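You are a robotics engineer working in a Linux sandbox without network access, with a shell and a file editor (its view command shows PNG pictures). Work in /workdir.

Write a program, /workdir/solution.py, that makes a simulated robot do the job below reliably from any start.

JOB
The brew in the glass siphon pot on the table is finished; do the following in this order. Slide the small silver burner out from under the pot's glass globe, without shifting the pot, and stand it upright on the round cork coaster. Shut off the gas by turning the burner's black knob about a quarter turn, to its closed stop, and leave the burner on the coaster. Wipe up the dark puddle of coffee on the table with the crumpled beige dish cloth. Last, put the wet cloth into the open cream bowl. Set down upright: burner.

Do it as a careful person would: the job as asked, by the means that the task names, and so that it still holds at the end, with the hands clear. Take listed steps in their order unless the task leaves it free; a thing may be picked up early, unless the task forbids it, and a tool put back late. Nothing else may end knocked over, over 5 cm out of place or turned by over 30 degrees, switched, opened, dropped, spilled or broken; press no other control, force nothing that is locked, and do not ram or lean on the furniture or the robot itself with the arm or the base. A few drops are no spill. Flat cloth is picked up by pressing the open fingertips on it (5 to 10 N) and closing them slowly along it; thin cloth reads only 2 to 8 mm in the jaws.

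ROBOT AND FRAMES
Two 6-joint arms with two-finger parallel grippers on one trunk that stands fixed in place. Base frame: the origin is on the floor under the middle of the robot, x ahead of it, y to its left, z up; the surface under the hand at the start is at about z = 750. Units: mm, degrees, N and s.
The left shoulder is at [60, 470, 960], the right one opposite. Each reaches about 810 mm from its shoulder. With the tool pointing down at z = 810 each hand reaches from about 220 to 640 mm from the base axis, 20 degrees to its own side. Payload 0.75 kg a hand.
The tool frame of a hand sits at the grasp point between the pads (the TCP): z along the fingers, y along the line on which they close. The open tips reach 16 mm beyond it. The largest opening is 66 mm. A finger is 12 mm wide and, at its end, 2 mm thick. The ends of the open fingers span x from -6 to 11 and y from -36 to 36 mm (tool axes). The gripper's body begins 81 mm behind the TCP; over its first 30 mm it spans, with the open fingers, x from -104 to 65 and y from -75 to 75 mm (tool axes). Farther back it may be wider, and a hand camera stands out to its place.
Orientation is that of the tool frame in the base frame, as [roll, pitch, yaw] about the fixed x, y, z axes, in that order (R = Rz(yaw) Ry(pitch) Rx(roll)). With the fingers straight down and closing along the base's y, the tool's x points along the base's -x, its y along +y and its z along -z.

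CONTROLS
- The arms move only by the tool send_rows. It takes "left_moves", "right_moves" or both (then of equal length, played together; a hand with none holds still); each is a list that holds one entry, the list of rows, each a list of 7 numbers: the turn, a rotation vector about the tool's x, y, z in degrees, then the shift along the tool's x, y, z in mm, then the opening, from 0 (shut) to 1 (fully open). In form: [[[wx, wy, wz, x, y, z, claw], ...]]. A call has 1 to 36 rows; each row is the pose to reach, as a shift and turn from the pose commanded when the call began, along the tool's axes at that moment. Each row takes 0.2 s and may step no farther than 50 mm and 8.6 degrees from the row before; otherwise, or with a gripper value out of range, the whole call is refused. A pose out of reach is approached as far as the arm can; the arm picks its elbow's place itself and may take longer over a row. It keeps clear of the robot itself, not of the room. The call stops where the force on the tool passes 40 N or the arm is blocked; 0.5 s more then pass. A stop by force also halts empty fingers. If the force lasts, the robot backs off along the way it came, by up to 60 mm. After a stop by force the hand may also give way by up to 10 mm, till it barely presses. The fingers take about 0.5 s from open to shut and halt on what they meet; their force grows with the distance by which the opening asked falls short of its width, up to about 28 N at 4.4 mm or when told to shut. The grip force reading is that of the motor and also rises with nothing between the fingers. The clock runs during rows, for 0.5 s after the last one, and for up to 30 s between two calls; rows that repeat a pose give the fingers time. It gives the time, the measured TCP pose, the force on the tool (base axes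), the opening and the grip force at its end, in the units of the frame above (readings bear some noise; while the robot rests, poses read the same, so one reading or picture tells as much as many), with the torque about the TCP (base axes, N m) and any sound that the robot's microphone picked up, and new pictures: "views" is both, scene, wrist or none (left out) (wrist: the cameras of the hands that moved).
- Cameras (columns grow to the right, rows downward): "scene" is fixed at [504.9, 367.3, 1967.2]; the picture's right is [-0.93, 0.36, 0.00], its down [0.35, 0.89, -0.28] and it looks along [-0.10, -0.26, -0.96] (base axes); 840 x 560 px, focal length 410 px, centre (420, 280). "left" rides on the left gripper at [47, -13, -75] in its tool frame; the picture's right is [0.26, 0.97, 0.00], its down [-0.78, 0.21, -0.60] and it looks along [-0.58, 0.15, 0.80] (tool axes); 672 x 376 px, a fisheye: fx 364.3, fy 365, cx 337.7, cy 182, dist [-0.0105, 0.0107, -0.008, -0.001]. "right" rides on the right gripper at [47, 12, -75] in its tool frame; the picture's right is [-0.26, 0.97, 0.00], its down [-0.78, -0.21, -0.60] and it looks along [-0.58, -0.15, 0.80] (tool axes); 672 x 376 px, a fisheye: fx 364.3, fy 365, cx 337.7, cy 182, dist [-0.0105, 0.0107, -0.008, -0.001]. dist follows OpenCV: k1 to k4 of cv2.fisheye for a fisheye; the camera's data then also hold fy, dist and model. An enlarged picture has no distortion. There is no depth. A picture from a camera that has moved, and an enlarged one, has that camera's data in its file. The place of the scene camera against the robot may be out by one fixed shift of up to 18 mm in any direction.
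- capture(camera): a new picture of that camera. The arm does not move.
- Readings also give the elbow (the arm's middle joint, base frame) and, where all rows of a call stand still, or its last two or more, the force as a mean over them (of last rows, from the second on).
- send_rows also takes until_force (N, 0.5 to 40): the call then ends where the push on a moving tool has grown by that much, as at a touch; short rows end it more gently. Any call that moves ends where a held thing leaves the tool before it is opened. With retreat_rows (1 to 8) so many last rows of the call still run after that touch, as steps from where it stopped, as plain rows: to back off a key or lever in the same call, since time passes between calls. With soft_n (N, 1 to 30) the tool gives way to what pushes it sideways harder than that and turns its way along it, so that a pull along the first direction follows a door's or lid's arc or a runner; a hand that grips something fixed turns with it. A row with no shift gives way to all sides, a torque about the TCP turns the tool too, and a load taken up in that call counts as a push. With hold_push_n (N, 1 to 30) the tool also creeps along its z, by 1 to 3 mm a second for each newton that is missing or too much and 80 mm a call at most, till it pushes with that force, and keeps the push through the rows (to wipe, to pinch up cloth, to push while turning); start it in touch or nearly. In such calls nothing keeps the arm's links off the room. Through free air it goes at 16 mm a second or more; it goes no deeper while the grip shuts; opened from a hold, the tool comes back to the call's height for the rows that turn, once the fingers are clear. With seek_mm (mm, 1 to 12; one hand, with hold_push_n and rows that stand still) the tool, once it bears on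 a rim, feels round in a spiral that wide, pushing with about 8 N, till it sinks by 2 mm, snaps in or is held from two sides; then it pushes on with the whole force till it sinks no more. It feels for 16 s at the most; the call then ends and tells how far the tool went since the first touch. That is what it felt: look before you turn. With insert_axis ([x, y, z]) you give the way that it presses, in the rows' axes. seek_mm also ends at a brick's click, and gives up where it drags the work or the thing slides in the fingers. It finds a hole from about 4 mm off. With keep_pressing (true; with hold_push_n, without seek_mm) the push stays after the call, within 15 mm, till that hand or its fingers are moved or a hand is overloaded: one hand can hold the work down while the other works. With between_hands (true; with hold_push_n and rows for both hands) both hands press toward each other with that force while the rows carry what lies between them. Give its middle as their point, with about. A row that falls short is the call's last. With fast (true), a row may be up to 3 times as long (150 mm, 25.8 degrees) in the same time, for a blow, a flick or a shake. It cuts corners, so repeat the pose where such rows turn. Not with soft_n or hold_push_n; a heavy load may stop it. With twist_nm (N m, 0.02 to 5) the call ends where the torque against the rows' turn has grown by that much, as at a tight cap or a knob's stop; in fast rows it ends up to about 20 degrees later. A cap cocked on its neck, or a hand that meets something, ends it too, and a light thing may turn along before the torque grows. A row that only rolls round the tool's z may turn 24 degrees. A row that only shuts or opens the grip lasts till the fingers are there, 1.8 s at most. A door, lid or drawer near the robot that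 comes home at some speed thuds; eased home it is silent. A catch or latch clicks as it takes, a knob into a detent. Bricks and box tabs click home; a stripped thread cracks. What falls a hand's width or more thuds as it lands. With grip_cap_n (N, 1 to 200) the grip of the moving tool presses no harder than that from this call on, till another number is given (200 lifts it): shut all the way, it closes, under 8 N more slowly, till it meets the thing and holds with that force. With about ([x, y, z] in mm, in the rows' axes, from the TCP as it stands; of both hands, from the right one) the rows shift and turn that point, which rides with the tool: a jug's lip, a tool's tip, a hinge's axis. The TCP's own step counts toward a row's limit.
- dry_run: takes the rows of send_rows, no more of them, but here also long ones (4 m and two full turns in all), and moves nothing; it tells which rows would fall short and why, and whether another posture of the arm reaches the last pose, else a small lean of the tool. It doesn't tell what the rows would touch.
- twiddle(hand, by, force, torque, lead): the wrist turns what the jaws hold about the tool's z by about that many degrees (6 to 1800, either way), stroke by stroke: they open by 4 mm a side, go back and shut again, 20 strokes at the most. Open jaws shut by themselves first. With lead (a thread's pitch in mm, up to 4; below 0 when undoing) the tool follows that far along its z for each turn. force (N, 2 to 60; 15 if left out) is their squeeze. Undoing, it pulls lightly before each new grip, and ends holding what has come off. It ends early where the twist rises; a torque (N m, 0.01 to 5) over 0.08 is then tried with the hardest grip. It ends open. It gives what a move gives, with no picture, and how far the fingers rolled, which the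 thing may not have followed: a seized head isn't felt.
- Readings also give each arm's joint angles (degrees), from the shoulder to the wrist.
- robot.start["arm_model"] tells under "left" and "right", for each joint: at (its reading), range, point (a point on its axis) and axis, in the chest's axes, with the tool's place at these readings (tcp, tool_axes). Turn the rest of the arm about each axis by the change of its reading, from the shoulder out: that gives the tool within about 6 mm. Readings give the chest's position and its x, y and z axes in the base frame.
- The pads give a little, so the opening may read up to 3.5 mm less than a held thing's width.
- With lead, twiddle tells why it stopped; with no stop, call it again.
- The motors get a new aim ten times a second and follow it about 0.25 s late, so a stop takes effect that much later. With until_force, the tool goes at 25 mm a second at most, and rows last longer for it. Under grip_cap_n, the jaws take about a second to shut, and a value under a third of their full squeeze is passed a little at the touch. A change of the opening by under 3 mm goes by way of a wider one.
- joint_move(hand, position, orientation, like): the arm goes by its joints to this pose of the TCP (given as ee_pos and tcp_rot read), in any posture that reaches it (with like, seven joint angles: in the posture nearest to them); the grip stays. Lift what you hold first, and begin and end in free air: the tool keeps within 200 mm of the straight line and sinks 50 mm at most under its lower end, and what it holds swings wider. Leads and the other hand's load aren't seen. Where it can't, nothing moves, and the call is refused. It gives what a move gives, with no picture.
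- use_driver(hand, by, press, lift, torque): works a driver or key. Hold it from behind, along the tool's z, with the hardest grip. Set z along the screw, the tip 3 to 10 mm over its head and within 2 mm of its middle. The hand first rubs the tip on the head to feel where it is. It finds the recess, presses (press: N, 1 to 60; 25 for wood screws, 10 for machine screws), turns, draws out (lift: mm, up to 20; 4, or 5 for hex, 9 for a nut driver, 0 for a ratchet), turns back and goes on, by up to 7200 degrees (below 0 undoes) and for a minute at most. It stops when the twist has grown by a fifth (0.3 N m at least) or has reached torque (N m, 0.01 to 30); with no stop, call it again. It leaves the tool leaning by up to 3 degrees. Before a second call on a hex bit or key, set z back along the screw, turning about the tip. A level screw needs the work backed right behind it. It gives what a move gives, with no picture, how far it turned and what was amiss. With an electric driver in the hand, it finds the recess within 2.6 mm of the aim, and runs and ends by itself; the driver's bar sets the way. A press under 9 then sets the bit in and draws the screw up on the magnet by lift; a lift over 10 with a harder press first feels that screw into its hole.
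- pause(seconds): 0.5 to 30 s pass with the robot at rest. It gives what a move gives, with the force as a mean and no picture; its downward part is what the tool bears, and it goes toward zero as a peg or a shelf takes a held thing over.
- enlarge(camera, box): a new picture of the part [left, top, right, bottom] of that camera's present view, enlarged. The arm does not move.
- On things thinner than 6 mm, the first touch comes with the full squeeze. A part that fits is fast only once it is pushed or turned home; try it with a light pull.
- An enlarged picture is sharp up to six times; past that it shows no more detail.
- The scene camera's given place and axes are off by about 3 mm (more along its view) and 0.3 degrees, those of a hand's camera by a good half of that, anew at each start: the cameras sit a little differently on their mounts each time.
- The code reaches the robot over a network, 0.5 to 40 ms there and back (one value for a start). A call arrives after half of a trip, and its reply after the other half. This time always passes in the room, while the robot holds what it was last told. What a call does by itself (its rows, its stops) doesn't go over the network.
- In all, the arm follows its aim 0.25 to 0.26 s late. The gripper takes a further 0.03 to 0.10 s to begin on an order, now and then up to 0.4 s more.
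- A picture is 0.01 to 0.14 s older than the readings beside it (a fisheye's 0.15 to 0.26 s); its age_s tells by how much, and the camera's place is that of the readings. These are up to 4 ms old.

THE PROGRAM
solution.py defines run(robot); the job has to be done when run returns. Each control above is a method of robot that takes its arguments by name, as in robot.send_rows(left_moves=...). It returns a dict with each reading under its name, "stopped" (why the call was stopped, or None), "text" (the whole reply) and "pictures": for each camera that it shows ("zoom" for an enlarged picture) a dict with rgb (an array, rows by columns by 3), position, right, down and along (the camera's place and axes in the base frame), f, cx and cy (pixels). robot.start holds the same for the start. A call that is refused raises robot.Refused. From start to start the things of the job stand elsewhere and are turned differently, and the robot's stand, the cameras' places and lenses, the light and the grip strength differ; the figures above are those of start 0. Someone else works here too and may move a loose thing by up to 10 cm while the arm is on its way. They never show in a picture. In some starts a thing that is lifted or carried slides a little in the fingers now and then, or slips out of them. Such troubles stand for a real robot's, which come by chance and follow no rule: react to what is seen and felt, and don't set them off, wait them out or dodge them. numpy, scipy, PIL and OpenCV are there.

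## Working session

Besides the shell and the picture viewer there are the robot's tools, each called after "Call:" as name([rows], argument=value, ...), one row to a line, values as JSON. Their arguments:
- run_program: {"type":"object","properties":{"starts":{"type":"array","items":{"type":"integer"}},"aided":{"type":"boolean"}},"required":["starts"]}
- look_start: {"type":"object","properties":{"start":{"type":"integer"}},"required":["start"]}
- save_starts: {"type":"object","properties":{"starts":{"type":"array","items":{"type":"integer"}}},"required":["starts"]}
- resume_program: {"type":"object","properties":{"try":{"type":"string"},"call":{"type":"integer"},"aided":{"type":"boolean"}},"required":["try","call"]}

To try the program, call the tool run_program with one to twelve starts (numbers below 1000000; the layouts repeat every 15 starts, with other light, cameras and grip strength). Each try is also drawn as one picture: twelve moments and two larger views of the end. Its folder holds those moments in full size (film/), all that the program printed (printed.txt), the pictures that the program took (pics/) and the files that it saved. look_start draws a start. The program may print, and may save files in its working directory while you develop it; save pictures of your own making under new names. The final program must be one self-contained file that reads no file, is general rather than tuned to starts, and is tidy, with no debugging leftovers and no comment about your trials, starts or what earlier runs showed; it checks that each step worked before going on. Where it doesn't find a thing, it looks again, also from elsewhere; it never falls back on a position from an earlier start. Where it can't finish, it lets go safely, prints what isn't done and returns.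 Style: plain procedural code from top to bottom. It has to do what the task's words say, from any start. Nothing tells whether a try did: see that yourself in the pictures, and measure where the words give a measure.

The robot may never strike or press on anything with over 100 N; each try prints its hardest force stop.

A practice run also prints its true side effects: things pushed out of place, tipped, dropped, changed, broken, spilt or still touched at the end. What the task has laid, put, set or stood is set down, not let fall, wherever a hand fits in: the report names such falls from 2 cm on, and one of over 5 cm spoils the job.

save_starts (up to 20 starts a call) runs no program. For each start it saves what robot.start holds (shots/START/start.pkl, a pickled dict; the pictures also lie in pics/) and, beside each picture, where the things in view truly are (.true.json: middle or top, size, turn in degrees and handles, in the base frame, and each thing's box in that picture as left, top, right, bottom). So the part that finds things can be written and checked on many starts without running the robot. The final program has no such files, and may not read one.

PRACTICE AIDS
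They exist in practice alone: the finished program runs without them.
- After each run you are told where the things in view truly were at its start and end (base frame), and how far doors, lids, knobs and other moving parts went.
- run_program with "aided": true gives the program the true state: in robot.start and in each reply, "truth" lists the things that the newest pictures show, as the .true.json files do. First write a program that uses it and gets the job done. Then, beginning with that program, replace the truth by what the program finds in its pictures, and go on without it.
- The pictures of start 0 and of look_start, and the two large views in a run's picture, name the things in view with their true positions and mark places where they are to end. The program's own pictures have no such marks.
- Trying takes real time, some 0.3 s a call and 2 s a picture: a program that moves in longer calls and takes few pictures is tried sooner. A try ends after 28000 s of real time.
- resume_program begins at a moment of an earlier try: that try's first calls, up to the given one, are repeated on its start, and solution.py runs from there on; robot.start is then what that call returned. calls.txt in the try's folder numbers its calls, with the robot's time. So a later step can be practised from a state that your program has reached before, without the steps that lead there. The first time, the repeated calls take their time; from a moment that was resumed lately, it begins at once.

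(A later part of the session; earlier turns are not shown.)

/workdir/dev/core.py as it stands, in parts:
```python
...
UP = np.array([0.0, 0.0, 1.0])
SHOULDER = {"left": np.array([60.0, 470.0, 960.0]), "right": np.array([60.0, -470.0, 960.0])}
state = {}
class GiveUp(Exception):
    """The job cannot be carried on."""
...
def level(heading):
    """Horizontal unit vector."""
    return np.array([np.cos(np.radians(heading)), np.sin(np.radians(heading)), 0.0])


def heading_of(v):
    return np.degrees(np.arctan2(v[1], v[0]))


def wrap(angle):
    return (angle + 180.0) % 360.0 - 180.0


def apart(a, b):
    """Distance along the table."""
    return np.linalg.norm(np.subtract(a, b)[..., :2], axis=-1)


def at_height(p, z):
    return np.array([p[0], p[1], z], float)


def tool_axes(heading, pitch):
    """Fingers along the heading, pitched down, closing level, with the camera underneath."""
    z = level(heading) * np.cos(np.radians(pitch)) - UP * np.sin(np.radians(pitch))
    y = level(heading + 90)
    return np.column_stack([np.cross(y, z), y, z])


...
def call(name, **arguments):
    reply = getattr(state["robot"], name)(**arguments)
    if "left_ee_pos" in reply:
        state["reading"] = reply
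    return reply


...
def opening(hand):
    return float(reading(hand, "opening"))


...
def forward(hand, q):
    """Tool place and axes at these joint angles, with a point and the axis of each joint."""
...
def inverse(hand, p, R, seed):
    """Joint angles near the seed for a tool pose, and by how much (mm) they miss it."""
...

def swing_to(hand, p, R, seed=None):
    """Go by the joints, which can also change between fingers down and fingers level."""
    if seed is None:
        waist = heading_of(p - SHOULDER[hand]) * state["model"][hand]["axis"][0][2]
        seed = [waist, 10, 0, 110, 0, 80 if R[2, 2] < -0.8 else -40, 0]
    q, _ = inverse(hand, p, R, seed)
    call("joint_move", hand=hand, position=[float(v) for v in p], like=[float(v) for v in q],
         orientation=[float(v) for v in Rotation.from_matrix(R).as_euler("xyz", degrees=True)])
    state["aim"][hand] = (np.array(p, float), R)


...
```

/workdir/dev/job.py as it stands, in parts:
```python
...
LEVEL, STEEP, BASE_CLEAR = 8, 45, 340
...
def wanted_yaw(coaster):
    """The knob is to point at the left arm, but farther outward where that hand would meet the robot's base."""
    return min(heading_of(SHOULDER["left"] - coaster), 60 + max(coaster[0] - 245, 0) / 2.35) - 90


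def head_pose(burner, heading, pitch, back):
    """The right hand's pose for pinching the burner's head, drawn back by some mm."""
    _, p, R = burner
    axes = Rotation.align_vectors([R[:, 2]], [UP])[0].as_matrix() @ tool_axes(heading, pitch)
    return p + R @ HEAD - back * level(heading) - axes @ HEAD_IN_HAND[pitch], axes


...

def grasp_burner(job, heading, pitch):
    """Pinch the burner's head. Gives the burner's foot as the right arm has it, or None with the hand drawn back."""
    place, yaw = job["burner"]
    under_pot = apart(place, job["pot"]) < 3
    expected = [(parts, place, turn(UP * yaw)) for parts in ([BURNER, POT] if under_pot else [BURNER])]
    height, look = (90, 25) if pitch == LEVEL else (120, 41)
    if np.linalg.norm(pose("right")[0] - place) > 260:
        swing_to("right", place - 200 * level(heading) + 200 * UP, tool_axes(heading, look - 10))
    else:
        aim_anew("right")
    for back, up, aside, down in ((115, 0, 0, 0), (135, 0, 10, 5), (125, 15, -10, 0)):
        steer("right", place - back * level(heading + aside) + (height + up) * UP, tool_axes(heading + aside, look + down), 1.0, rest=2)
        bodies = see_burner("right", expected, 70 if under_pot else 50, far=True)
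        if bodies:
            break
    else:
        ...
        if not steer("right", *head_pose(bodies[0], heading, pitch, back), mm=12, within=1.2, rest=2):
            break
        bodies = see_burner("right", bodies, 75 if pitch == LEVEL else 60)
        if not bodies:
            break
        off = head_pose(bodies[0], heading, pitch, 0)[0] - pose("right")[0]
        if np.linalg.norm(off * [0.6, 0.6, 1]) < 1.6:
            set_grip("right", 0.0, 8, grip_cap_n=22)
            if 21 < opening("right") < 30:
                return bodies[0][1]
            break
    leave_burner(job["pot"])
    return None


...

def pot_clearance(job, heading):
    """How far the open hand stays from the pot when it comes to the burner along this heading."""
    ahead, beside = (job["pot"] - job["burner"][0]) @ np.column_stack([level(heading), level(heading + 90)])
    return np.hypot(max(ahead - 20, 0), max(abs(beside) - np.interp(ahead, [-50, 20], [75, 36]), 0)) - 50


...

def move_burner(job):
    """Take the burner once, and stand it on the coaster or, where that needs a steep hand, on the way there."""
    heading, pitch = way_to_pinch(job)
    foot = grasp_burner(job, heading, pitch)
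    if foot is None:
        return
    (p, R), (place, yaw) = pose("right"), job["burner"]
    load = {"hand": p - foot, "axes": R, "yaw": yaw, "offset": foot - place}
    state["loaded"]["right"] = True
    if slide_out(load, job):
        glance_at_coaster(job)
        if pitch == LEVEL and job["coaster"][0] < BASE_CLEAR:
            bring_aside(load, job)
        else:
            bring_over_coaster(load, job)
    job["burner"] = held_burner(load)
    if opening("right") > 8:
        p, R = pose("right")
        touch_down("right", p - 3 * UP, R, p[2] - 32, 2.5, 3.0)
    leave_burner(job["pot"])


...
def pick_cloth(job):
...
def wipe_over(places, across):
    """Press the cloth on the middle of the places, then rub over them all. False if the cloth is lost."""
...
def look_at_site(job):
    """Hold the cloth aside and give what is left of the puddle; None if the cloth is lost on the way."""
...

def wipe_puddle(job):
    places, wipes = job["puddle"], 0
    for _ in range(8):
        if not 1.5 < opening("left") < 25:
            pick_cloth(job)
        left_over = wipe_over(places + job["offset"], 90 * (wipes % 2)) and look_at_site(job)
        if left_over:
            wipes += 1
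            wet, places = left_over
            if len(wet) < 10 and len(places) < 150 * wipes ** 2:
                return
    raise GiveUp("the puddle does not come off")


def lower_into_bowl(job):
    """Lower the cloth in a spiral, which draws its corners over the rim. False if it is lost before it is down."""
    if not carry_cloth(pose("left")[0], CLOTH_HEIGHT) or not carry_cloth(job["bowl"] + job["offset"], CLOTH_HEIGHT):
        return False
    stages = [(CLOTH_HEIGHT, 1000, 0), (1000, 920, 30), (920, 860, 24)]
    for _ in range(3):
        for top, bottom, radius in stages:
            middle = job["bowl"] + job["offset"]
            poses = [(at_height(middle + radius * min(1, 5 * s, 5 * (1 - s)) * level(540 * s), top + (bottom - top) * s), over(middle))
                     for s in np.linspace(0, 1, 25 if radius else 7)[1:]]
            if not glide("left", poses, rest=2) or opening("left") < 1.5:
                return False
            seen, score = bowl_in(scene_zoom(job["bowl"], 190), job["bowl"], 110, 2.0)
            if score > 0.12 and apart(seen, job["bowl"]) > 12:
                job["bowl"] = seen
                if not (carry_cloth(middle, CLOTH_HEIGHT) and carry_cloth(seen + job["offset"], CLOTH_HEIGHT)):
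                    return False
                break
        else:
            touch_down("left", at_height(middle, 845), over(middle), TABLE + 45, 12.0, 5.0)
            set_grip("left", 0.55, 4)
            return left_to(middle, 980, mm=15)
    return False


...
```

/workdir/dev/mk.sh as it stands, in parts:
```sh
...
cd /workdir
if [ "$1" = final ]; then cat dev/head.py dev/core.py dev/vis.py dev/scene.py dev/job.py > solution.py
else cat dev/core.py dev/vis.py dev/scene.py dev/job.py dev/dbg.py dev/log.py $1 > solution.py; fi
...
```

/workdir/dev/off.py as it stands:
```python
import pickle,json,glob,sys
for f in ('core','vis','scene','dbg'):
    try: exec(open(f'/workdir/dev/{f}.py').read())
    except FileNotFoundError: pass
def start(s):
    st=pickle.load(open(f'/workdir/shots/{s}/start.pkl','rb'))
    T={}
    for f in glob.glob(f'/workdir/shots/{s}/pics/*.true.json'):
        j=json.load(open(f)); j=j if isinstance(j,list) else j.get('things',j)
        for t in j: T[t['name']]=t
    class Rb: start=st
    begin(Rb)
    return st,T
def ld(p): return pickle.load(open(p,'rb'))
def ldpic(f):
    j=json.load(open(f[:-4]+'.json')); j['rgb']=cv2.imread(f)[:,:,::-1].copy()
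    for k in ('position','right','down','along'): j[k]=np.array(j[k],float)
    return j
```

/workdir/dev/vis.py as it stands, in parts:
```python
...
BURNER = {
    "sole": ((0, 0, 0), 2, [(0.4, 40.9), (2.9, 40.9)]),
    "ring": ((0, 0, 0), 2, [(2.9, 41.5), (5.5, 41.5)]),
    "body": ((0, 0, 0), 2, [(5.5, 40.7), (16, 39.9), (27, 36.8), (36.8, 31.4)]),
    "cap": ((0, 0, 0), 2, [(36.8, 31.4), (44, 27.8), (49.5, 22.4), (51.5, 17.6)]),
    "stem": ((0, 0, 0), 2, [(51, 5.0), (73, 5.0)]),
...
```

View /workdir/pics/a.png

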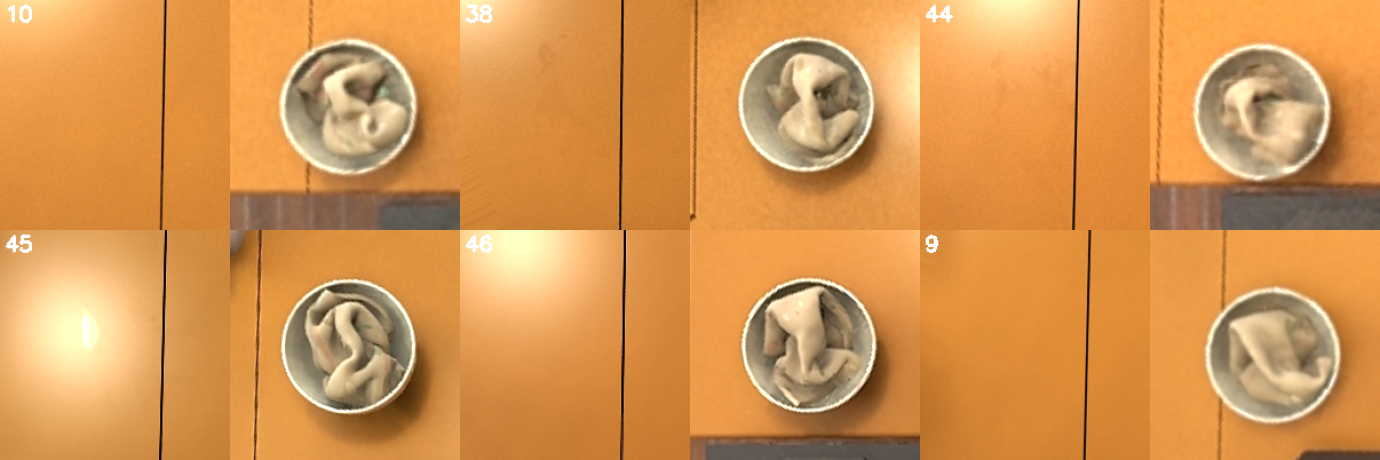

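```bash
cd /workdir; grep -v "pic " runs/024_start45/log.txt | sed -n '24,75p' | cut -c1-190; grep -n "stains_in" runs/024_start*/log.txt; grep -v "pic " runs/024_start38/log.txt | grep -B8 -A6 SHORT | cut -c1-250
```

```text
  37.4 grasp_burner  -> [523.8  42.2 748.6] [10.8s]
  38.8   steer r [513.  37. 826.] err [ 1.2 -0.9 -0.7] F [ 15.  16. -17.] op 25.1 j5 -42 L [-0.3 -0.2  0.1 -0.1] 
  40.1   steer r [508.  37. 827.] err [ 0.6 -0.3 -0.7] F [ 15.  17. -17.] op 25.1 j5 -42 L [-0.3 -0.2  0.1 -0. ] 
  41.4   steer r [501.  37. 828.] err [-0.1  0.2 -0.7] F [ 14.  17. -17.] op 25.1 j5 -43 L [-0.4 -0.2  0.1  0. ] 
  43.2   steer r [487.  37. 830.] err [-0.4  0.6  0.2] F [ 14.  16. -16.] op 25.1 j5 -45 L [-0.4 -0.2  0.1  0.1] 
  44.9   steer r [473.  37. 835.] err [ 0.7 -0.3  0.1] F [ 12.  16. -16.] op 25.1 j5 -46 L [-0.5 -0.2  0.1  0.2] 
  46.9   steer r [457.  37. 839.] err [-0.8 -0.5  1.6] F [ 11.  16. -15.] op 25.1 j5 -48 L [-0.3 -0.2  0.1 -0. ] 
  49.8   steer r [417.  37. 841.] err [0.1 0.5 0.2] F [ 10.  16. -16.] op 25.1 j5 -52 L [-0.4 -0.2  0.1  0.2] 
  49.8 slide_out  -> True 
  49.8 coaster_in  -> ([339. -21. 756.] 0.19) 
  52.8   steer r [372.  91. 841.] err [ 0.1 -0.1 -2.8] F [ -5. -24.   8.] op 25.1 j5 -64 L [-0.4 -0.2 -0.1  0.2] 
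  52.8 bring_aside  -> True 
  54.1   steer r [372.  91. 835.] err [0.4 0.5 0.4] F [ -5. -24.   6.] op 25.1 j5 -64 L [-0.4 -0.2 -0.1  0.2] 
  55.5   steer r [372.  91. 833.] err [0.1 0.  1.1] F [ -4. -17.   6.] op 25.1 j5 -64 L [-0.4 -0.2 -0.1  0.2] 
  56.8   steer r [372.  91. 830.] err [ 0.2 -0.3  0.4] F [ -4. -22.   7.] op 25.1 j5 -64 L [-0.4 -0.2 -0.1  0.2] 
  58.1   steer r [372.  91. 828.] err [0.5 0.6 2.9] F [ -4. -23.  10.] op 25.1 j5 -64 L [-0.4 -0.2 -0.1  0.2] 
  59.3 SHORT ["right hand out of reach, approached as far as the arm can: row 3 (row 3: the arm would meet the robot's body; short by 9.0 mm and 1.0 degrees)"]
  59.3   steer r [372.  91. 825.] err [0.5 0.7 5.5] F [ -5. -24.   9.] op 25.1 j5 -64 L [-0.4 -0.2 -0.1  0.2] STOP
  59.3 touch_down (right [372.4  91.1 835.4] R[-11.7  97.9   9.5] 806.40) -> 830.90 
  61.0   grip r 0.65 op 43.1 0.0 [373.   92.7 831.2]
  62.8   steer r [361.  90. 871.] err [0.1 3.  9.6] F [  6.  23. -11.] op 43.1 j5 -66 L [-0.2 -0.2 -0.1  0.7] 
  64.3   steer r [313.  79. 941.] err [ 0.4 -2.2  2.5] F [ 3.  8. -8.] op 66.0 j5 -66 L [ 0.1 -0.2 -0.1  0.2] 
  64.3 burner_in  -> ([378.8  71.9 750. ] -21.41 0.79) 
  64.3 coaster_in  -> ([369.8  44.9 756. ] 0.03) 
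  64.3 way_to_pinch  -> (87.53 45) 
  66.0   swing r [313.  76. 944.] q [ 83.  43.  77.  94. -66. -64.]
  70.1   steer r [374. -43. 870.] err [ 1.8 -0.2  0.7] F [-13. -11.   4.] op 66.0 j5 -33 L [ 0.1 -0.1  0.   0.2] 
  70.1 match 6 reach 63 q 0.74 [384.4  82.3 742.9] [ -1.3  -1.1 -21.2] moved [ 5.5 10.4 -7.1]
  70.1 match 7 reach 20 q 0.74 [384.4  82.2 742.9] [ -1.3  -1.1 -21.2] moved [ 0. -0. -0.]
  70.1 burner_in  -> ([379.4  71.8 750. ] -24.15 0.83) 
  78.8   steer r [381.  24. 825.] err [0.2 0.5 0.4] F [ -6. -10.   5.] op 66.0 j5 -29 L [ 0.1 -0.3  0.2  0.2] 
  78.8 match 8 reach 6 q 0.74 [386.1  84.  746.6] [ -0.7  -1.4 -21.5] moved [1.8 1.7 3.7]
  88.6   steer r [383.  58. 829.] err [0.1 0.3 0.5] F [ 3.  1. -7.] op 66.0 j5 -30 L [-0.2 -0.   0.   0.1] 
  88.6 match 9 reach 6 q 0.77 [386.8  84.4 747.5] [ -0.5  -1.5 -21.5] moved [0.7 0.4 0.9]
  91.6   steer r [385.  80. 830.] err [ 0.6 -0.2 -0.2] F [-14. -18.   4.] op 66.0 j5 -30 L [-0.2 -0.1 -0.   0.1] 
  91.6 match 10 reach 6 q 0.81 [387.   84.8 747.9] [ -0.5  -1.6 -21.5] moved [0.2 0.3 0.4]
  96.4   grip r 0.00 op 30.4 18.6 [382.9  81.8 829.5]
  98.5   grip r 0.65 op 42.4 0.1 [383.1  81.6 829.4]
 100.3   steer r [382.  70. 869.] err [ 0.6 -1.9 -2.1] F [14. 18. -8.] op 42.4 j5 -33 L [-0.3 -0.1 -0.  -0.1] 
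 101.9   steer r [379.  20. 939.] err [0.4 1.8 0.1] F [11. 15. -6.] op 66.0 j5 -34 L [-0.4 -0.1 -0.   0.1] 
 101.9 grasp_burner  -> None [9.1s]
 101.9 burner_in  -> ([380.4  72.3 750. ] -25.65 0.83) 
 101.9 coaster_in  -> ([353.4  -0.7 756. ] 0.02) 
 101.9 way_to_pinch  -> (87.42 45) 
 103.7   swing r [379.  22. 940.] q [ 46.  27.  95. -99. -34.  77.]
 105.6   steer r [375. -43. 870.] err [ 0.4 -2.7 -3.3] F [4. 2. 4.] op 66.0 j5 -34 L [-0.4 -0.1 -0.1 -0.2] 
 105.6 match 11 reach 63 q 0.75 [385.7  82.6 742.5] [ -1.4  -1.3 -22.7] moved [ 5.4 10.4 -7.5]
 105.6 match 12 reach 20 q 0.74 [385.7  82.6 742.5] [ -1.5  -1.3 -22.8] moved [-0.  0. -0.]
 105.6 burner_in  -> ([379.7  72.6 750. ] -24.21 0.83) 
 113.1   steer r [382.  25. 825.] err [0.4 0.2 0.9] F [-11. -14.   5.] op 66.0 j5 -29 L [-0.4 -0.  -0.1 -0.2] 
 113.1 match 13 reach 6 q 0.76 [387.1  85.1 746.7] [ -0.6  -1.4 -23.1] moved [1.4 2.5 4.1]
 116.1   steer r [384.  59. 829.] err [-0.1 -0.2  0.3] F [-13. -16.   4.] op 66.0 j5 -30 L [-0.4  0.1 -0.1 -0.2] 
runs/024_start10/log.txt:176: 237.2 stains_in  -> ([] <(1377, 3) mean [393. 314. 750.]>) 
runs/024_start10/log.txt:192: 277.0 stains_in  -> ([] []) 
runs/024_start38/log.txt:212: 279.5 stains_in  -> ([] <(76, 3) mean [367. 277. 750.]>) 
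runs/024_start44/log.txt:212: 261.9 stains_in  -> ([] <(131, 3) mean [375. 283. 750.]>) 
runs/024_start45/log.txt:293: 388.3 stains_in  -> ([] []) 
runs/024_start46/log.txt:168: 220.0 stains_in  -> ([] <(591, 3) mean [391. 265. 750.]>) 
runs/024_start46/log.txt:183: 258.6 stains_in  -> ([] []) 
runs/024_start9/log.txt:211: 271.1 stains_in  -> ([] <(1156, 3) mean [328. 315. 750.]>) 
runs/024_start9/log.txt:227: 313.7 stains_in  -> ([] []) 
  54.5 bring_aside  -> True 
  55.9   steer r [379. -82. 846.] err [0.8 1.1 3. ] F [-3. -7.  6.] op 25.1 j5 -73 L [-0.2  0.2 -0.2 -0.1] 
  57.4   steer r [379. -82. 844.] err [0.3 1.2 2.5] F [-1. -4.  3.] op 25.1 j5 -73 L [-0.2  0.2 -0.2 -0.1] 
  58.9   steer r [379. -82. 841.] err [0.1 0.2 1. ] F [-1. -1.  2.] op 25.1 j5 -73 L [-0.2  0.2 -0.2 -0.1] 
  60.2   steer r [379. -82. 839.] err [-0.2  1.7  2.5] F [ -4. -10.   6.] op 25.1 j5 -73 L [-0.2  0.2 -0.2 -0.1] 
  61.7   steer r [379. -82. 836.] err [0.5 0.5 2.6] F [ -3. -10.   7.] op 25.1 j5 -73 L [-0.2  0.2 -0.2 -0.1] 
  63.2   steer r [379. -82. 834.] err [0.4 1.8 1.4] F [-2. -2.  1.] op 25.1 j5 -73 L [-0.2  0.2 -0.2 -0.1] 
  64.6   steer r [379. -82. 831.] err [0.5 1.6 4.4] F [-1. -3.  5.] op 25.1 j5 -73 L [-0.2  0.2 -0.2 -0.1] 
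  65.9 SHORT ["right hand out of reach, approached as far as the arm can: row 4 (row 4: the arm would meet the robot's body; short by 4.0 mm and 0.0 degrees)"]
  65.9   steer r [379. -82. 829.] err [0.6 1.2 7.1] F [ 0. -4.  4.] op 25.1 j5 -73 L [-0.2  0.2 -0.2 -0.1] STOP
  65.9 touch_down (right [378.8 -82.2 846.3] R[-7.9 95.7  7.7] 817.30) -> 835.90 
  67.6   grip r 0.65 op 43.2 0.1 [379.6 -81.  837.3]
  69.3   steer r [368. -83. 877.] err [-0.2  1.5  4.3] F [  4.  11. -12.] op 43.2 j5 -74 L [-0.1  0.2 -0.2  0.2] 
  70.8   steer r [318. -91. 947.] err [-2.9 -0.3  3.7] F [ 4. 12. -9.] op 65.9 j5 -66 L [ 0.2  0.2 -0.2  0.1] 
  70.8 burner_in  -> ([409.  -89.5 750. ] -25.70 0.81) 
```

```bash
cd /workdir; cat dev/ends.py; grep -B1 "stains_in" runs/024_start45/log.txt; ls runs/024_start45/pics/*.png | tail -12
```

```text
exec(open('/workdir/dev/off.py').read())
ims=[]
for run in sorted(glob.glob('/workdir/runs/'+sys.argv[1]+'*')):
    fs=sorted(glob.glob(run+'/pics/*_scene.png')); a,b=ldpic(fs[0]),ldpic(fs[-1])
    s=int(run.split('start')[1])%15; st,T=start(s)
    pot=at_height(T['glass brewing chamber']['centre'],750); bowl=at_height(T['cream waste bowl']['centre'],810); site=pot+[-226,268,0]
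    zs=[ldpic(f) for f in sorted(glob.glob(run+'/pics/*_zoom.png'))]
    zs=[z for z in zs if z['position'][2]>1500 and np.linalg.norm(project(z,site)-[420,280])<110]
    def top(p,c,r):
        im=sample(p['rgb'],project(p,grid_round(c,r,r/100.)))[::-1,::-1].astype(np.float32)
        return np.ascontiguousarray(np.clip(im*1.25,0,255).astype(np.uint8))
    row=[top(zs[-1] if zs else b,site,110),top(b,bowl,130)]
    cv2.putText(row[0],run.split('start')[1],(4,18),0,0.6,(255,255,255),2); ims+=row
sheet(ims,6,(230,230),'/workdir/pics/a.png')
 388.3     pic 57 enlarge scene
 388.3 stains_in  -> ([] []) 
runs/024_start45/pics/232_zoom.png
runs/024_start45/pics/233_zoom.png
runs/024_start45/pics/237_zoom.png
runs/024_start45/pics/238_scene.png
runs/024_start45/pics/240_scene.png
runs/024_start45/pics/242_left.png
runs/024_start45/pics/245_left.png
runs/024_start45/pics/283_zoom.png
runs/024_start45/pics/287_zoom.png
runs/024_start45/pics/289_zoom.png
runs/024_start45/pics/292_zoom.png
runs/024_start45/pics/301_scene.png
```

```bash
cd /workdir; python3 - <<'E'
import cv2,numpy as np
a=[cv2.imread('runs/024_start45/pics/'+f) for f in ('283_zoom.png','238_scene.png','301_scene.png')]
b=cv2.imread('runs/024_start45/pics/242_left.png')
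c=lambda im:cv2.resize(im[260:400,370:580],(840,560),interpolation=cv2.INTER_CUBIC)
cv2.imwrite('pics/a.png',np.vstack([np.hstack([cv2.resize(a[0],(840,560)),cv2.resize(b,(840,560))]),np.hstack([c(a[1]),c(a[2])])]))
E
```

```text
(no output)
```

View /workdir/pics/a.png

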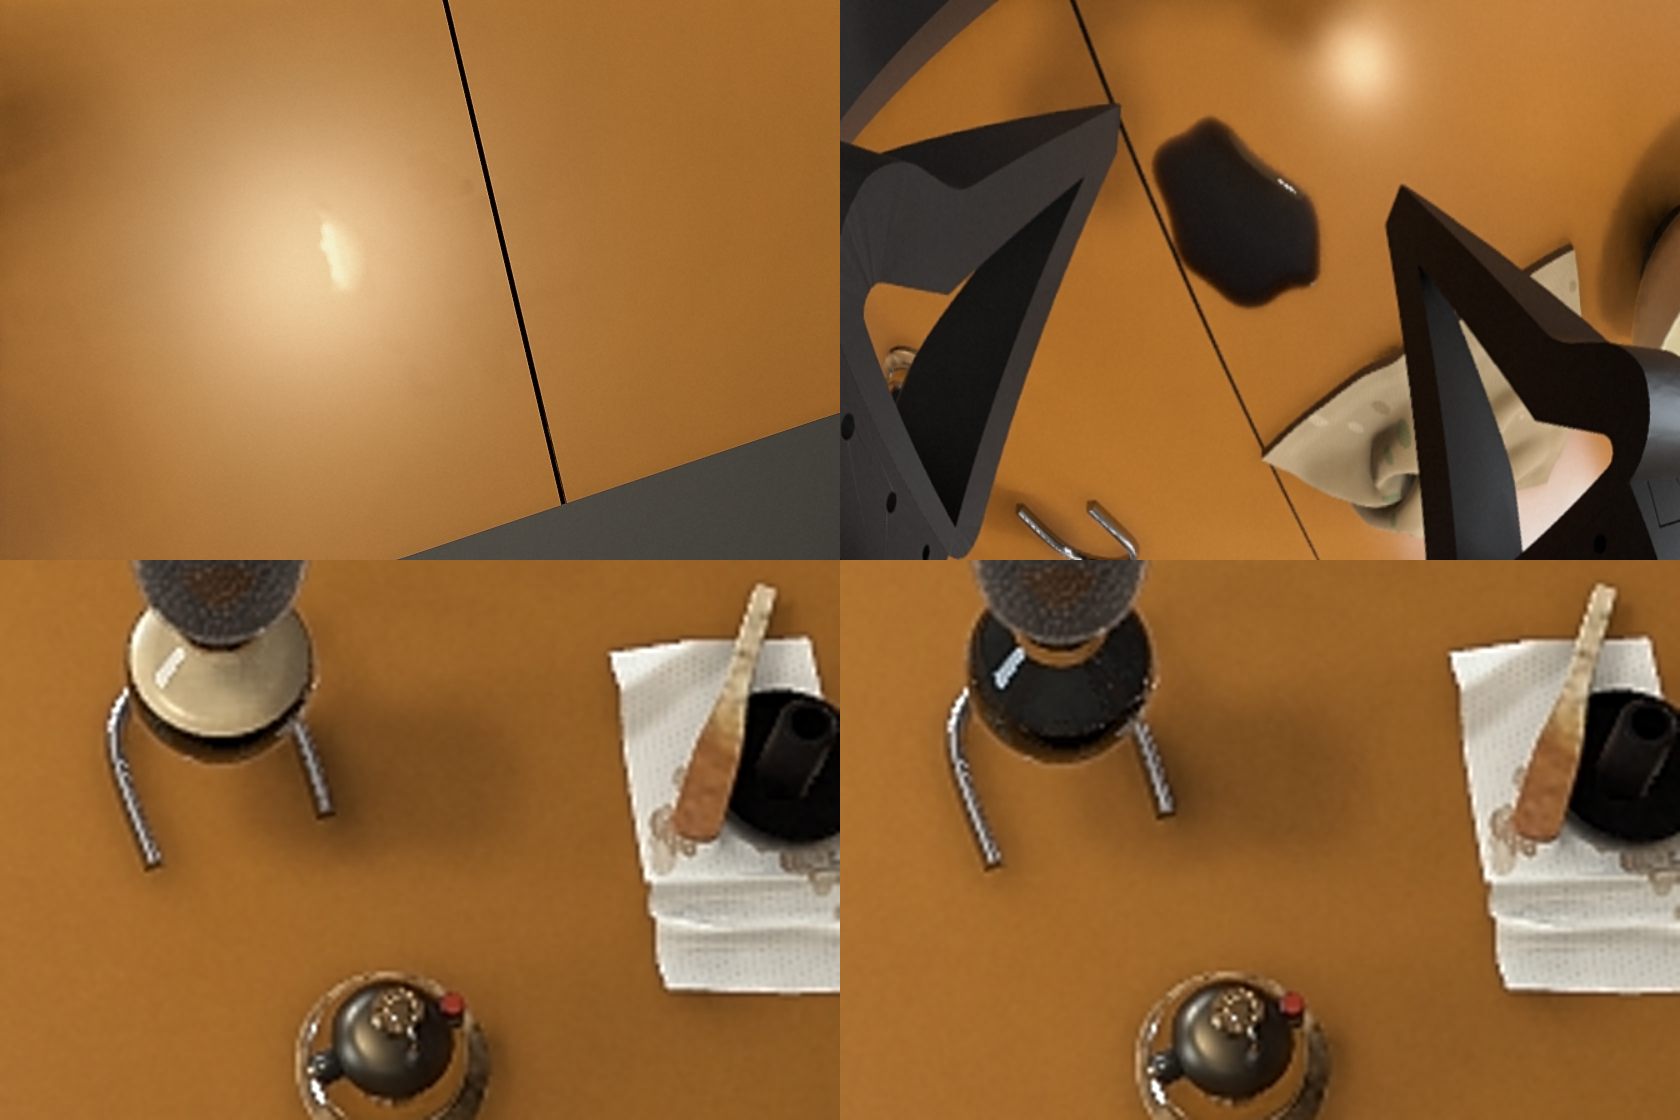

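```bash
cd /workdir; cat > dev/d18.py <<'E'
exec(open('/workdir/dev/off.py').read()); exec(open('/workdir/dev/job.py').read())
st,T=start(0)
def ik(p,R,seed=None):
    if seed is None:
        waist = heading_of(p - SHOULDER['right']) * state["model"]['right']["axis"][0][2]
        seed = [waist, 10, 0, 110, 0, 80 if R[2, 2] < -0.8 else -40, 0]
    return inverse('right',p,R,seed)
for place in ([230,-120],[270,-80],[300,30],[340,0],[380,70],[400,-50],[440,-20],[440,100],[480,-120]):
    place=np.array([*place,750.]); radial=heading_of(place-SHOULDER['right']); s=f'{place[:2]} rad {radial:.0f} wy {wanted_yaw(place):.0f}:'
    for off in (14,28,42,56,70,84):
        h=radial+off
        q,m0=ik(place-200*level(h)+200*UP,tool_axes(h,31)); q,m1=ik(place-115*level(h)+120*UP,tool_axes(h,41),q)
        q,m2=ik(*head_pose((BURNER,place,np.eye(3)),h,STEEP,0),q)
        p,R=head_pose((BURNER,place,np.eye(3)),h,STEEP,0); pts=forward('right',q)[2]
        s+=f' | {off}: m{max(m0,m1,m2):.0f} el{q[3]:.0f} j5 {q[5]:.0f} wx{pts[4][0]:.0f}'
    print(s)
E
python3 dev/d18.py
```

```text
[ 230. -120.] rad 64 wy -30: | 14: m0 el143 j5 -22 wx200 | 28: m0 el139 j5 -30 wx235 | 42: m0 el132 j5 -39 wx271 | 56: m0 el125 j5 -48 wx303 | 70: m0 el117 j5 -57 wx332 | 84: m22 el108 j5 -67 wx354
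[270. -80.] rad 62 wy -19: | 14: m0 el131 j5 -18 wx234 | 28: m0 el127 j5 -27 wx269 | 42: m0 el121 j5 -38 wx305 | 56: m0 el113 j5 -49 wx338 | 70: m0 el104 j5 -59 wx367 | 84: m33 el95 j5 -70 wx391
[300.  30.] rad 64 wy -7: | 14: m0 el105 j5 -13 wx270 | 28: m0 el101 j5 -26 wx306 | 42: m0 el93 j5 -40 wx341 | 56: m0 el84 j5 -53 wx374 | 70: m0 el72 j5 -67 wx402 | 84: m61 el57 j5 -81 wx425
[340.   0.] rad 59 wy 10: | 14: m0 el107 j5 -13 wx298 | 28: m0 el103 j5 -26 wx333 | 42: m0 el96 j5 -39 wx369 | 56: m0 el86 j5 -53 wx402 | 70: m0 el75 j5 -66 wx433 | 84: m63 el60 j5 -80 wx457
[380.  70.] rad 59 wy 27: | 14: m0 el84 j5 -17 wx338 | 28: m0 el79 j5 -30 wx373 | 42: m0 el70 j5 -45 wx409 | 56: m0 el56 j5 -60 wx443 | 70: m17 el34 j5 -78 wx473 | 84: m105 el29 j5 -88 wx474
[400. -50.] rad 51 wy 33: | 14: m0 el109 j5 -13 wx338 | 28: m0 el104 j5 -26 wx372 | 42: m0 el97 j5 -39 wx408 | 56: m0 el88 j5 -52 wx443 | 70: m0 el77 j5 -65 wx475 | 84: m65 el63 j5 -79 wx504
[440. -20.] rad 50 wy 38: | 14: m0 el96 j5 -14 wx375 | 28: m0 el91 j5 -28 wx409 | 42: m0 el83 j5 -42 wx445 | 56: m0 el72 j5 -56 wx480 | 70: m0 el58 j5 -71 wx513 | 84: m141 el2 j5 -105 wx538
[440. 100.] rad 56 wy 46: | 14: m0 el63 j5 -25 wx391 | 28: m0 el56 j5 -37 wx426 | 42: m0 el42 j5 -53 wx461 | 56: m141 el2 j5 -81 wx476 | 70: m141 el22 j5 -80 wx487 | 84: m143 el22 j5 -89 wx485
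[ 480. -120.] rad 40 wy 35: | 14: m0 el107 j5 -13 wx394 | 28: m0 el103 j5 -26 wx425 | 42: m0 el96 j5 -39 wx459 | 56: m0 el86 j5 -53 wx495 | 70: m0 el75 j5 -66 wx530 | 84: m63 el60 j5 -80 wx561
```

```bash
cd /workdir; python3 - <<'E'
s=open('dev/core.py').read()
old=s[s.index('def swing_to'):s.index('    call("joint_move"')]
new='''def usual_posture(hand, p, R):
    """Joint angles for a tool pose with the elbow up, and by how much (mm) they miss it."""
    waist = heading_of(p - SHOULDER[hand]) * state["model"][hand]["axis"][0][2]
    return inverse(hand, p, R, [waist, 10, 0, 110, 0, 80 if R[2, 2] < -0.8 else -40, 0])


def swing_to(hand, p, R, seed=None):
    """Go by the joints, which can also change between fingers down and fingers level."""
    q, _ = usual_posture(hand, p, R) if seed is None else inverse(hand, p, R, seed)
'''
open('dev/core.py','w').write(s.replace(old,new))
s=open('dev/job.py').read()
s=s.replace('''def grasp_burner(job, heading, pitch):''','''def waiting_pose(place, heading, pitch):
    return place - 200 * level(heading) + 200 * UP, tool_axes(heading, 15 if pitch == LEVEL else 31)


def wire_in_way(heading, yaw):
    """Whether a finger would close on the spark wire that stands beside the burner's head."""
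    ahead = wrap(heading - yaw - 90)
    return not (32 < ahead < 148 or -135 < ahead < -45)


def grasp_burner(job, heading, pitch):''')
s=s.replace('swing_to("right", place - 200 * level(heading) + 200 * UP, tool_axes(heading, look - 10))','swing_to("right", *waiting_pose(place, heading, pitch))')
s=s.replace('if 21 < opening("right") < 30:','if 21 < opening("right") < (33 if wire_in_way(heading, job["burner"][1]) else 29):')
old=s[s.index('def pot_clearance'):s.index('def move_burner')]
new='''def way_merit(job, heading, pitch):
    """How good a way to the burner is: clear of the pot and the wire, within reach, and fit for the coaster's place."""
    place, yaw = job["burner"]
    ahead, beside = (job["pot"] - place) @ np.column_stack([level(heading), level(heading + 90)])
    clearance = np.hypot(max(ahead - 20, 0), max(abs(beside) - np.interp(ahead, [-50, 20], [75, 36]), 0)) - 50
    poses = waiting_pose(place, heading, pitch), head_pose((BURNER, place, np.eye(3)), heading, pitch, 0)
    within_reach = all(miss < 1 and q[3] > 35 for q, miss in (usual_posture("right", *target) for target in poses))
    fit = (pitch == LEVEL) == (job["coaster"][0] > BASE_CLEAR)
    return min(clearance, 20) - 12 * wire_in_way(heading, yaw) + 100 * within_reach + 10 * fit


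def way_to_pinch(job):
    """The right hand's heading and pitch for taking the burner."""
    (place, yaw), coaster = job["burner"], job["coaster"]
    radial = heading_of(place - SHOULDER["right"])
    if apart(place, job["pot"]) < 90:
        return job["pot yaw"] + np.clip(wrap(radial - 10 - job["pot yaw"]), -35, 35), LEVEL
    best = heading_of(coaster - SHOULDER["right"]) + 45 - wrap(wanted_yaw(coaster) - yaw)
    ways = [(radial + more, STEEP) for more in (np.clip(best - radial, 42, 56), 42, 56, 68, 28)]
    ways += [(radial - less, LEVEL) for less in (10, 30, 50) if place[0] > BASE_CLEAR]
    return max(ways, key=lambda way: way_merit(job, *way))


'''
s=s.replace(old,new)
old=s[s.index('def wipe_puddle'):s.index('def lower_into_bowl')]
new='''def wipe_puddle(job):
    """Wipe crosswise, at least twice, until the scene camera sees the site clean."""
    places, wipes = job["puddle"], 0
    for _ in range(8):
        if not 1.5 < opening("left") < 25:
            pick_cloth(job)
        left_over = wipe_over(places + job["offset"], 90 * (wipes % 2)) and look_at_site(job)
        if left_over:
            wipes += 1
            wet, stained = left_over
            if wipes > 1 and len(wet) < 10 and len(stained) < 150 * wipes ** 2:
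                return
            places = np.concatenate([job["puddle"], stained])
    raise GiveUp("the puddle does not come off")


'''
s=s.replace(old,new)
open('dev/job.py','w').write(s)
E
cat > dev/d18.py <<'E'
exec(open('/workdir/dev/off.py').read()); exec(open('/workdir/dev/job.py').read())
st,T=start(0)
L={0:((347,-11),(530,30)),1:((419,-97),(580,-20)),2:((389,6),(580,80)),3:((262,-79),(530,30)),4:((312,4),(580,80)),5:((289,31),(530,80)),8:((235,-126),(530,-20)),11:((221,-117),(530,-20))}
for s in range(15):
    st,T=start(s); c=at_height(T['coaster']['centre'],756); pot=at_height(T['glass brewing chamber']['centre'],750)
    out=f'{s} c{c[:2]} pot{pot[:2]}'
    for dx in (-10,10):
        job={'pot':pot,'pot yaw':0,'coaster':c+[dx,0,0]}
        spots = [pot - 152 * level(aside) for aside in (25, 40, 10, -5, -20, -35)]
        spot = max(spots, key=lambda spot: min(apart(spot, job["coaster"]), 100))
        if job['coaster'][0]<340:
            job['burner']=(spot,-22); h,p=way_to_pinch(job); out+=f' | way {spot[:2].round()} h{h:.0f} p{p} m{way_merit(job,h,p):.0f} w{int(wire_in_way(h,-22))}'
        job['burner']=(c+[dx,0,0],wanted_yaw(c)); h,p=way_to_pinch(job); out+=f' | on h{h:.0f} p{p} m{way_merit(job,h,p):.0f} w{int(wire_in_way(h,job["burner"][1]))}'
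    print(out)
E
python3 dev/d18.py
```

```text
0 c[347. -11.] pot[530.  30.] | way [387.  82.] h9 p8 m120 w0 | on h108 p45 m118 w1 | on h47 p8 m130 w0
1 c[419. -97.] pot[580. -20.] | on h37 p8 m130 w0 | on h35 p8 m130 w0
2 c[389.   6.] pot[530.  30.] | on h46 p8 m130 w0 | on h45 p8 m130 w0
3 c[262. -79.] pot[530.  30.] | way [392. -34.] h109 p45 m130 w0 | on h113 p45 m130 w0 | way [392. -34.] h103 p45 m130 w0 | on h104 p45 m130 w0
4 c[312.   4.] pot[530.  80.] | way [414. -18.] h108 p45 m130 w0 | on h131 p45 m130 w0 | way [379.  93.] h103 p45 m130 w0 | on h129 p45 m130 w0
5 c[289.  31.] pot[580.  80.] | way [442.  16.] h105 p45 m130 w0 | on h116 p45 m130 w0 | way [442.  16.] h108 p45 m130 w0 | on h120 p45 m130 w0
6 c[ 262. -116.] pot[580. -20.] | way [442. -84.] h101 p45 m130 w0 | on h111 p45 m130 w0 | way [442. -84.] h101 p45 m130 w0 | on h101 p45 m130 w0
7 c[438. -20.] pot[580.  30.] | on h41 p8 m130 w0 | on h39 p8 m130 w0
8 c[ 235. -126.] pot[530. -20.] | way [392. -84.] h105 p45 m130 w0 | on h109 p45 m130 w0 | way [392. -84.] h105 p45 m130 w0 | on h107 p45 m130 w0
9 c[276. -69.] pot[530.  30.] | way [392. -34.] h107 p45 m130 w0 | on h112 p45 m130 w0 | way [392. -34.] h109 p45 m130 w0 | on h117 p45 m130 w0
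10 c[421. -68.] pot[580.  30.] | on h39 p8 m130 w0 | on h37 p8 m130 w0
11 c[ 221. -117.] pot[530.  30.] | way [392. -34.] h109 p45 m130 w0 | on h112 p45 m130 w0 | way [392. -34.] h109 p45 m130 w0 | on h109 p45 m130 w0
12 c[ 236. -112.] pot[530.  30.] | way [392. -34.] h109 p45 m130 w0 | on h110 p45 m130 w0 | way [392. -34.] h109 p45 m130 w0 | on h107 p45 m130 w0
13 c[365.  -7.] pot[580.  30.] | on h47 p8 m130 w0 | on h46 p8 m130 w0
14 c[ 267. -107.] pot[580.  30.] | way [442. -34.] h105 p45 m130 w0 | on h111 p45 m130 w0 | way [442. -34.] h105 p45 m130 w0 | on h115 p45 m130 w0
```

```bash
cd /workdir; ls dev; wc -l dev/{core,vis,scene,job}.py; cat dev/mk.sh; cat dev/d18.py
```

```text
c1.py
c10.py
c11.py
c12.py
c13.py
c14.py
c15.py
c2.py
c3.py
c4.py
c5.py
c6.py
c7.py
c8.py
c9.py
core.py
d1.py
d10.py
d11.py
d12.py
d13.py
d14.py
d15.py
d16.py
d17.py
d18.py
d2.py
d3.py
d4.py
d5.py
d6.py
d7.py
d8.py
d9.py
dbg.py
e1.py
e2.py
e3.py
e4.py
e5.py
e6.py
e7.py
e8.py
ends.py
f1.py
f2.py
fit0.py
h1.py
h2.py
h3.py
job.py
job_old.py
k1.py
kin.py
lay.py
lib0.py
log.py
m1.py
mk.sh
mont.py
off.py
scene.py
shape.pkl
sum.py
v1.py
vis.py
vis_old.py
x1.py
x2.py
  241 dev/core.py
  327 dev/vis.py
  299 dev/scene.py
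  648 dev/job.py
 1515 total
#!/bin/bash
cd /workdir
if [ "$1" = final ]; then cat dev/head.py dev/core.py dev/vis.py dev/scene.py dev/job.py > solution.py
else cat dev/core.py dev/vis.py dev/scene.py dev/job.py dev/dbg.py dev/log.py $1 > solution.py; fi
python3 -c "import ast;ast.parse(open('solution.py').read())" && wc -l solution.py; date
exec(open('/workdir/dev/off.py').read()); exec(open('/workdir/dev/job.py').read())
st,T=start(0)
L={0:((347,-11),(530,30)),1:((419,-97),(580,-20)),2:((389,6),(580,80)),3:((262,-79),(530,30)),4:((312,4),(580,80)),5:((289,31),(530,80)),8:((235,-126),(530,-20)),11:((221,-117),(530,-20))}
for s in range(15):
    st,T=start(s); c=at_height(T['coaster']['centre'],756); pot=at_height(T['glass brewing chamber']['centre'],750)
    out=f'{s} c{c[:2]} pot{pot[:2]}'
    for dx in (-10,10):
        job={'pot':pot,'pot yaw':0,'coaster':c+[dx,0,0]}
        spots = [pot - 152 * level(aside) for aside in (25, 40, 10, -5, -20, -35)]
        spot = max(spots, key=lambda spot: min(apart(spot, job["coaster"]), 100))
        if job['coaster'][0]<340:
            job['burner']=(spot,-22); h,p=way_to_pinch(job); out+=f' | way {spot[:2].round()} h{h:.0f} p{p} m{way_merit(job,h,p):.0f} w{int(wire_in_way(h,-22))}'
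        job['burner']=(c+[dx,0,0],wanted_yaw(c)); h,p=way_to_pinch(job); out+=f' | on h{h:.0f} p{p} m{way_merit(job,h,p):.0f} w{int(wire_in_way(h,job["burner"][1]))}'
    print(out)
```

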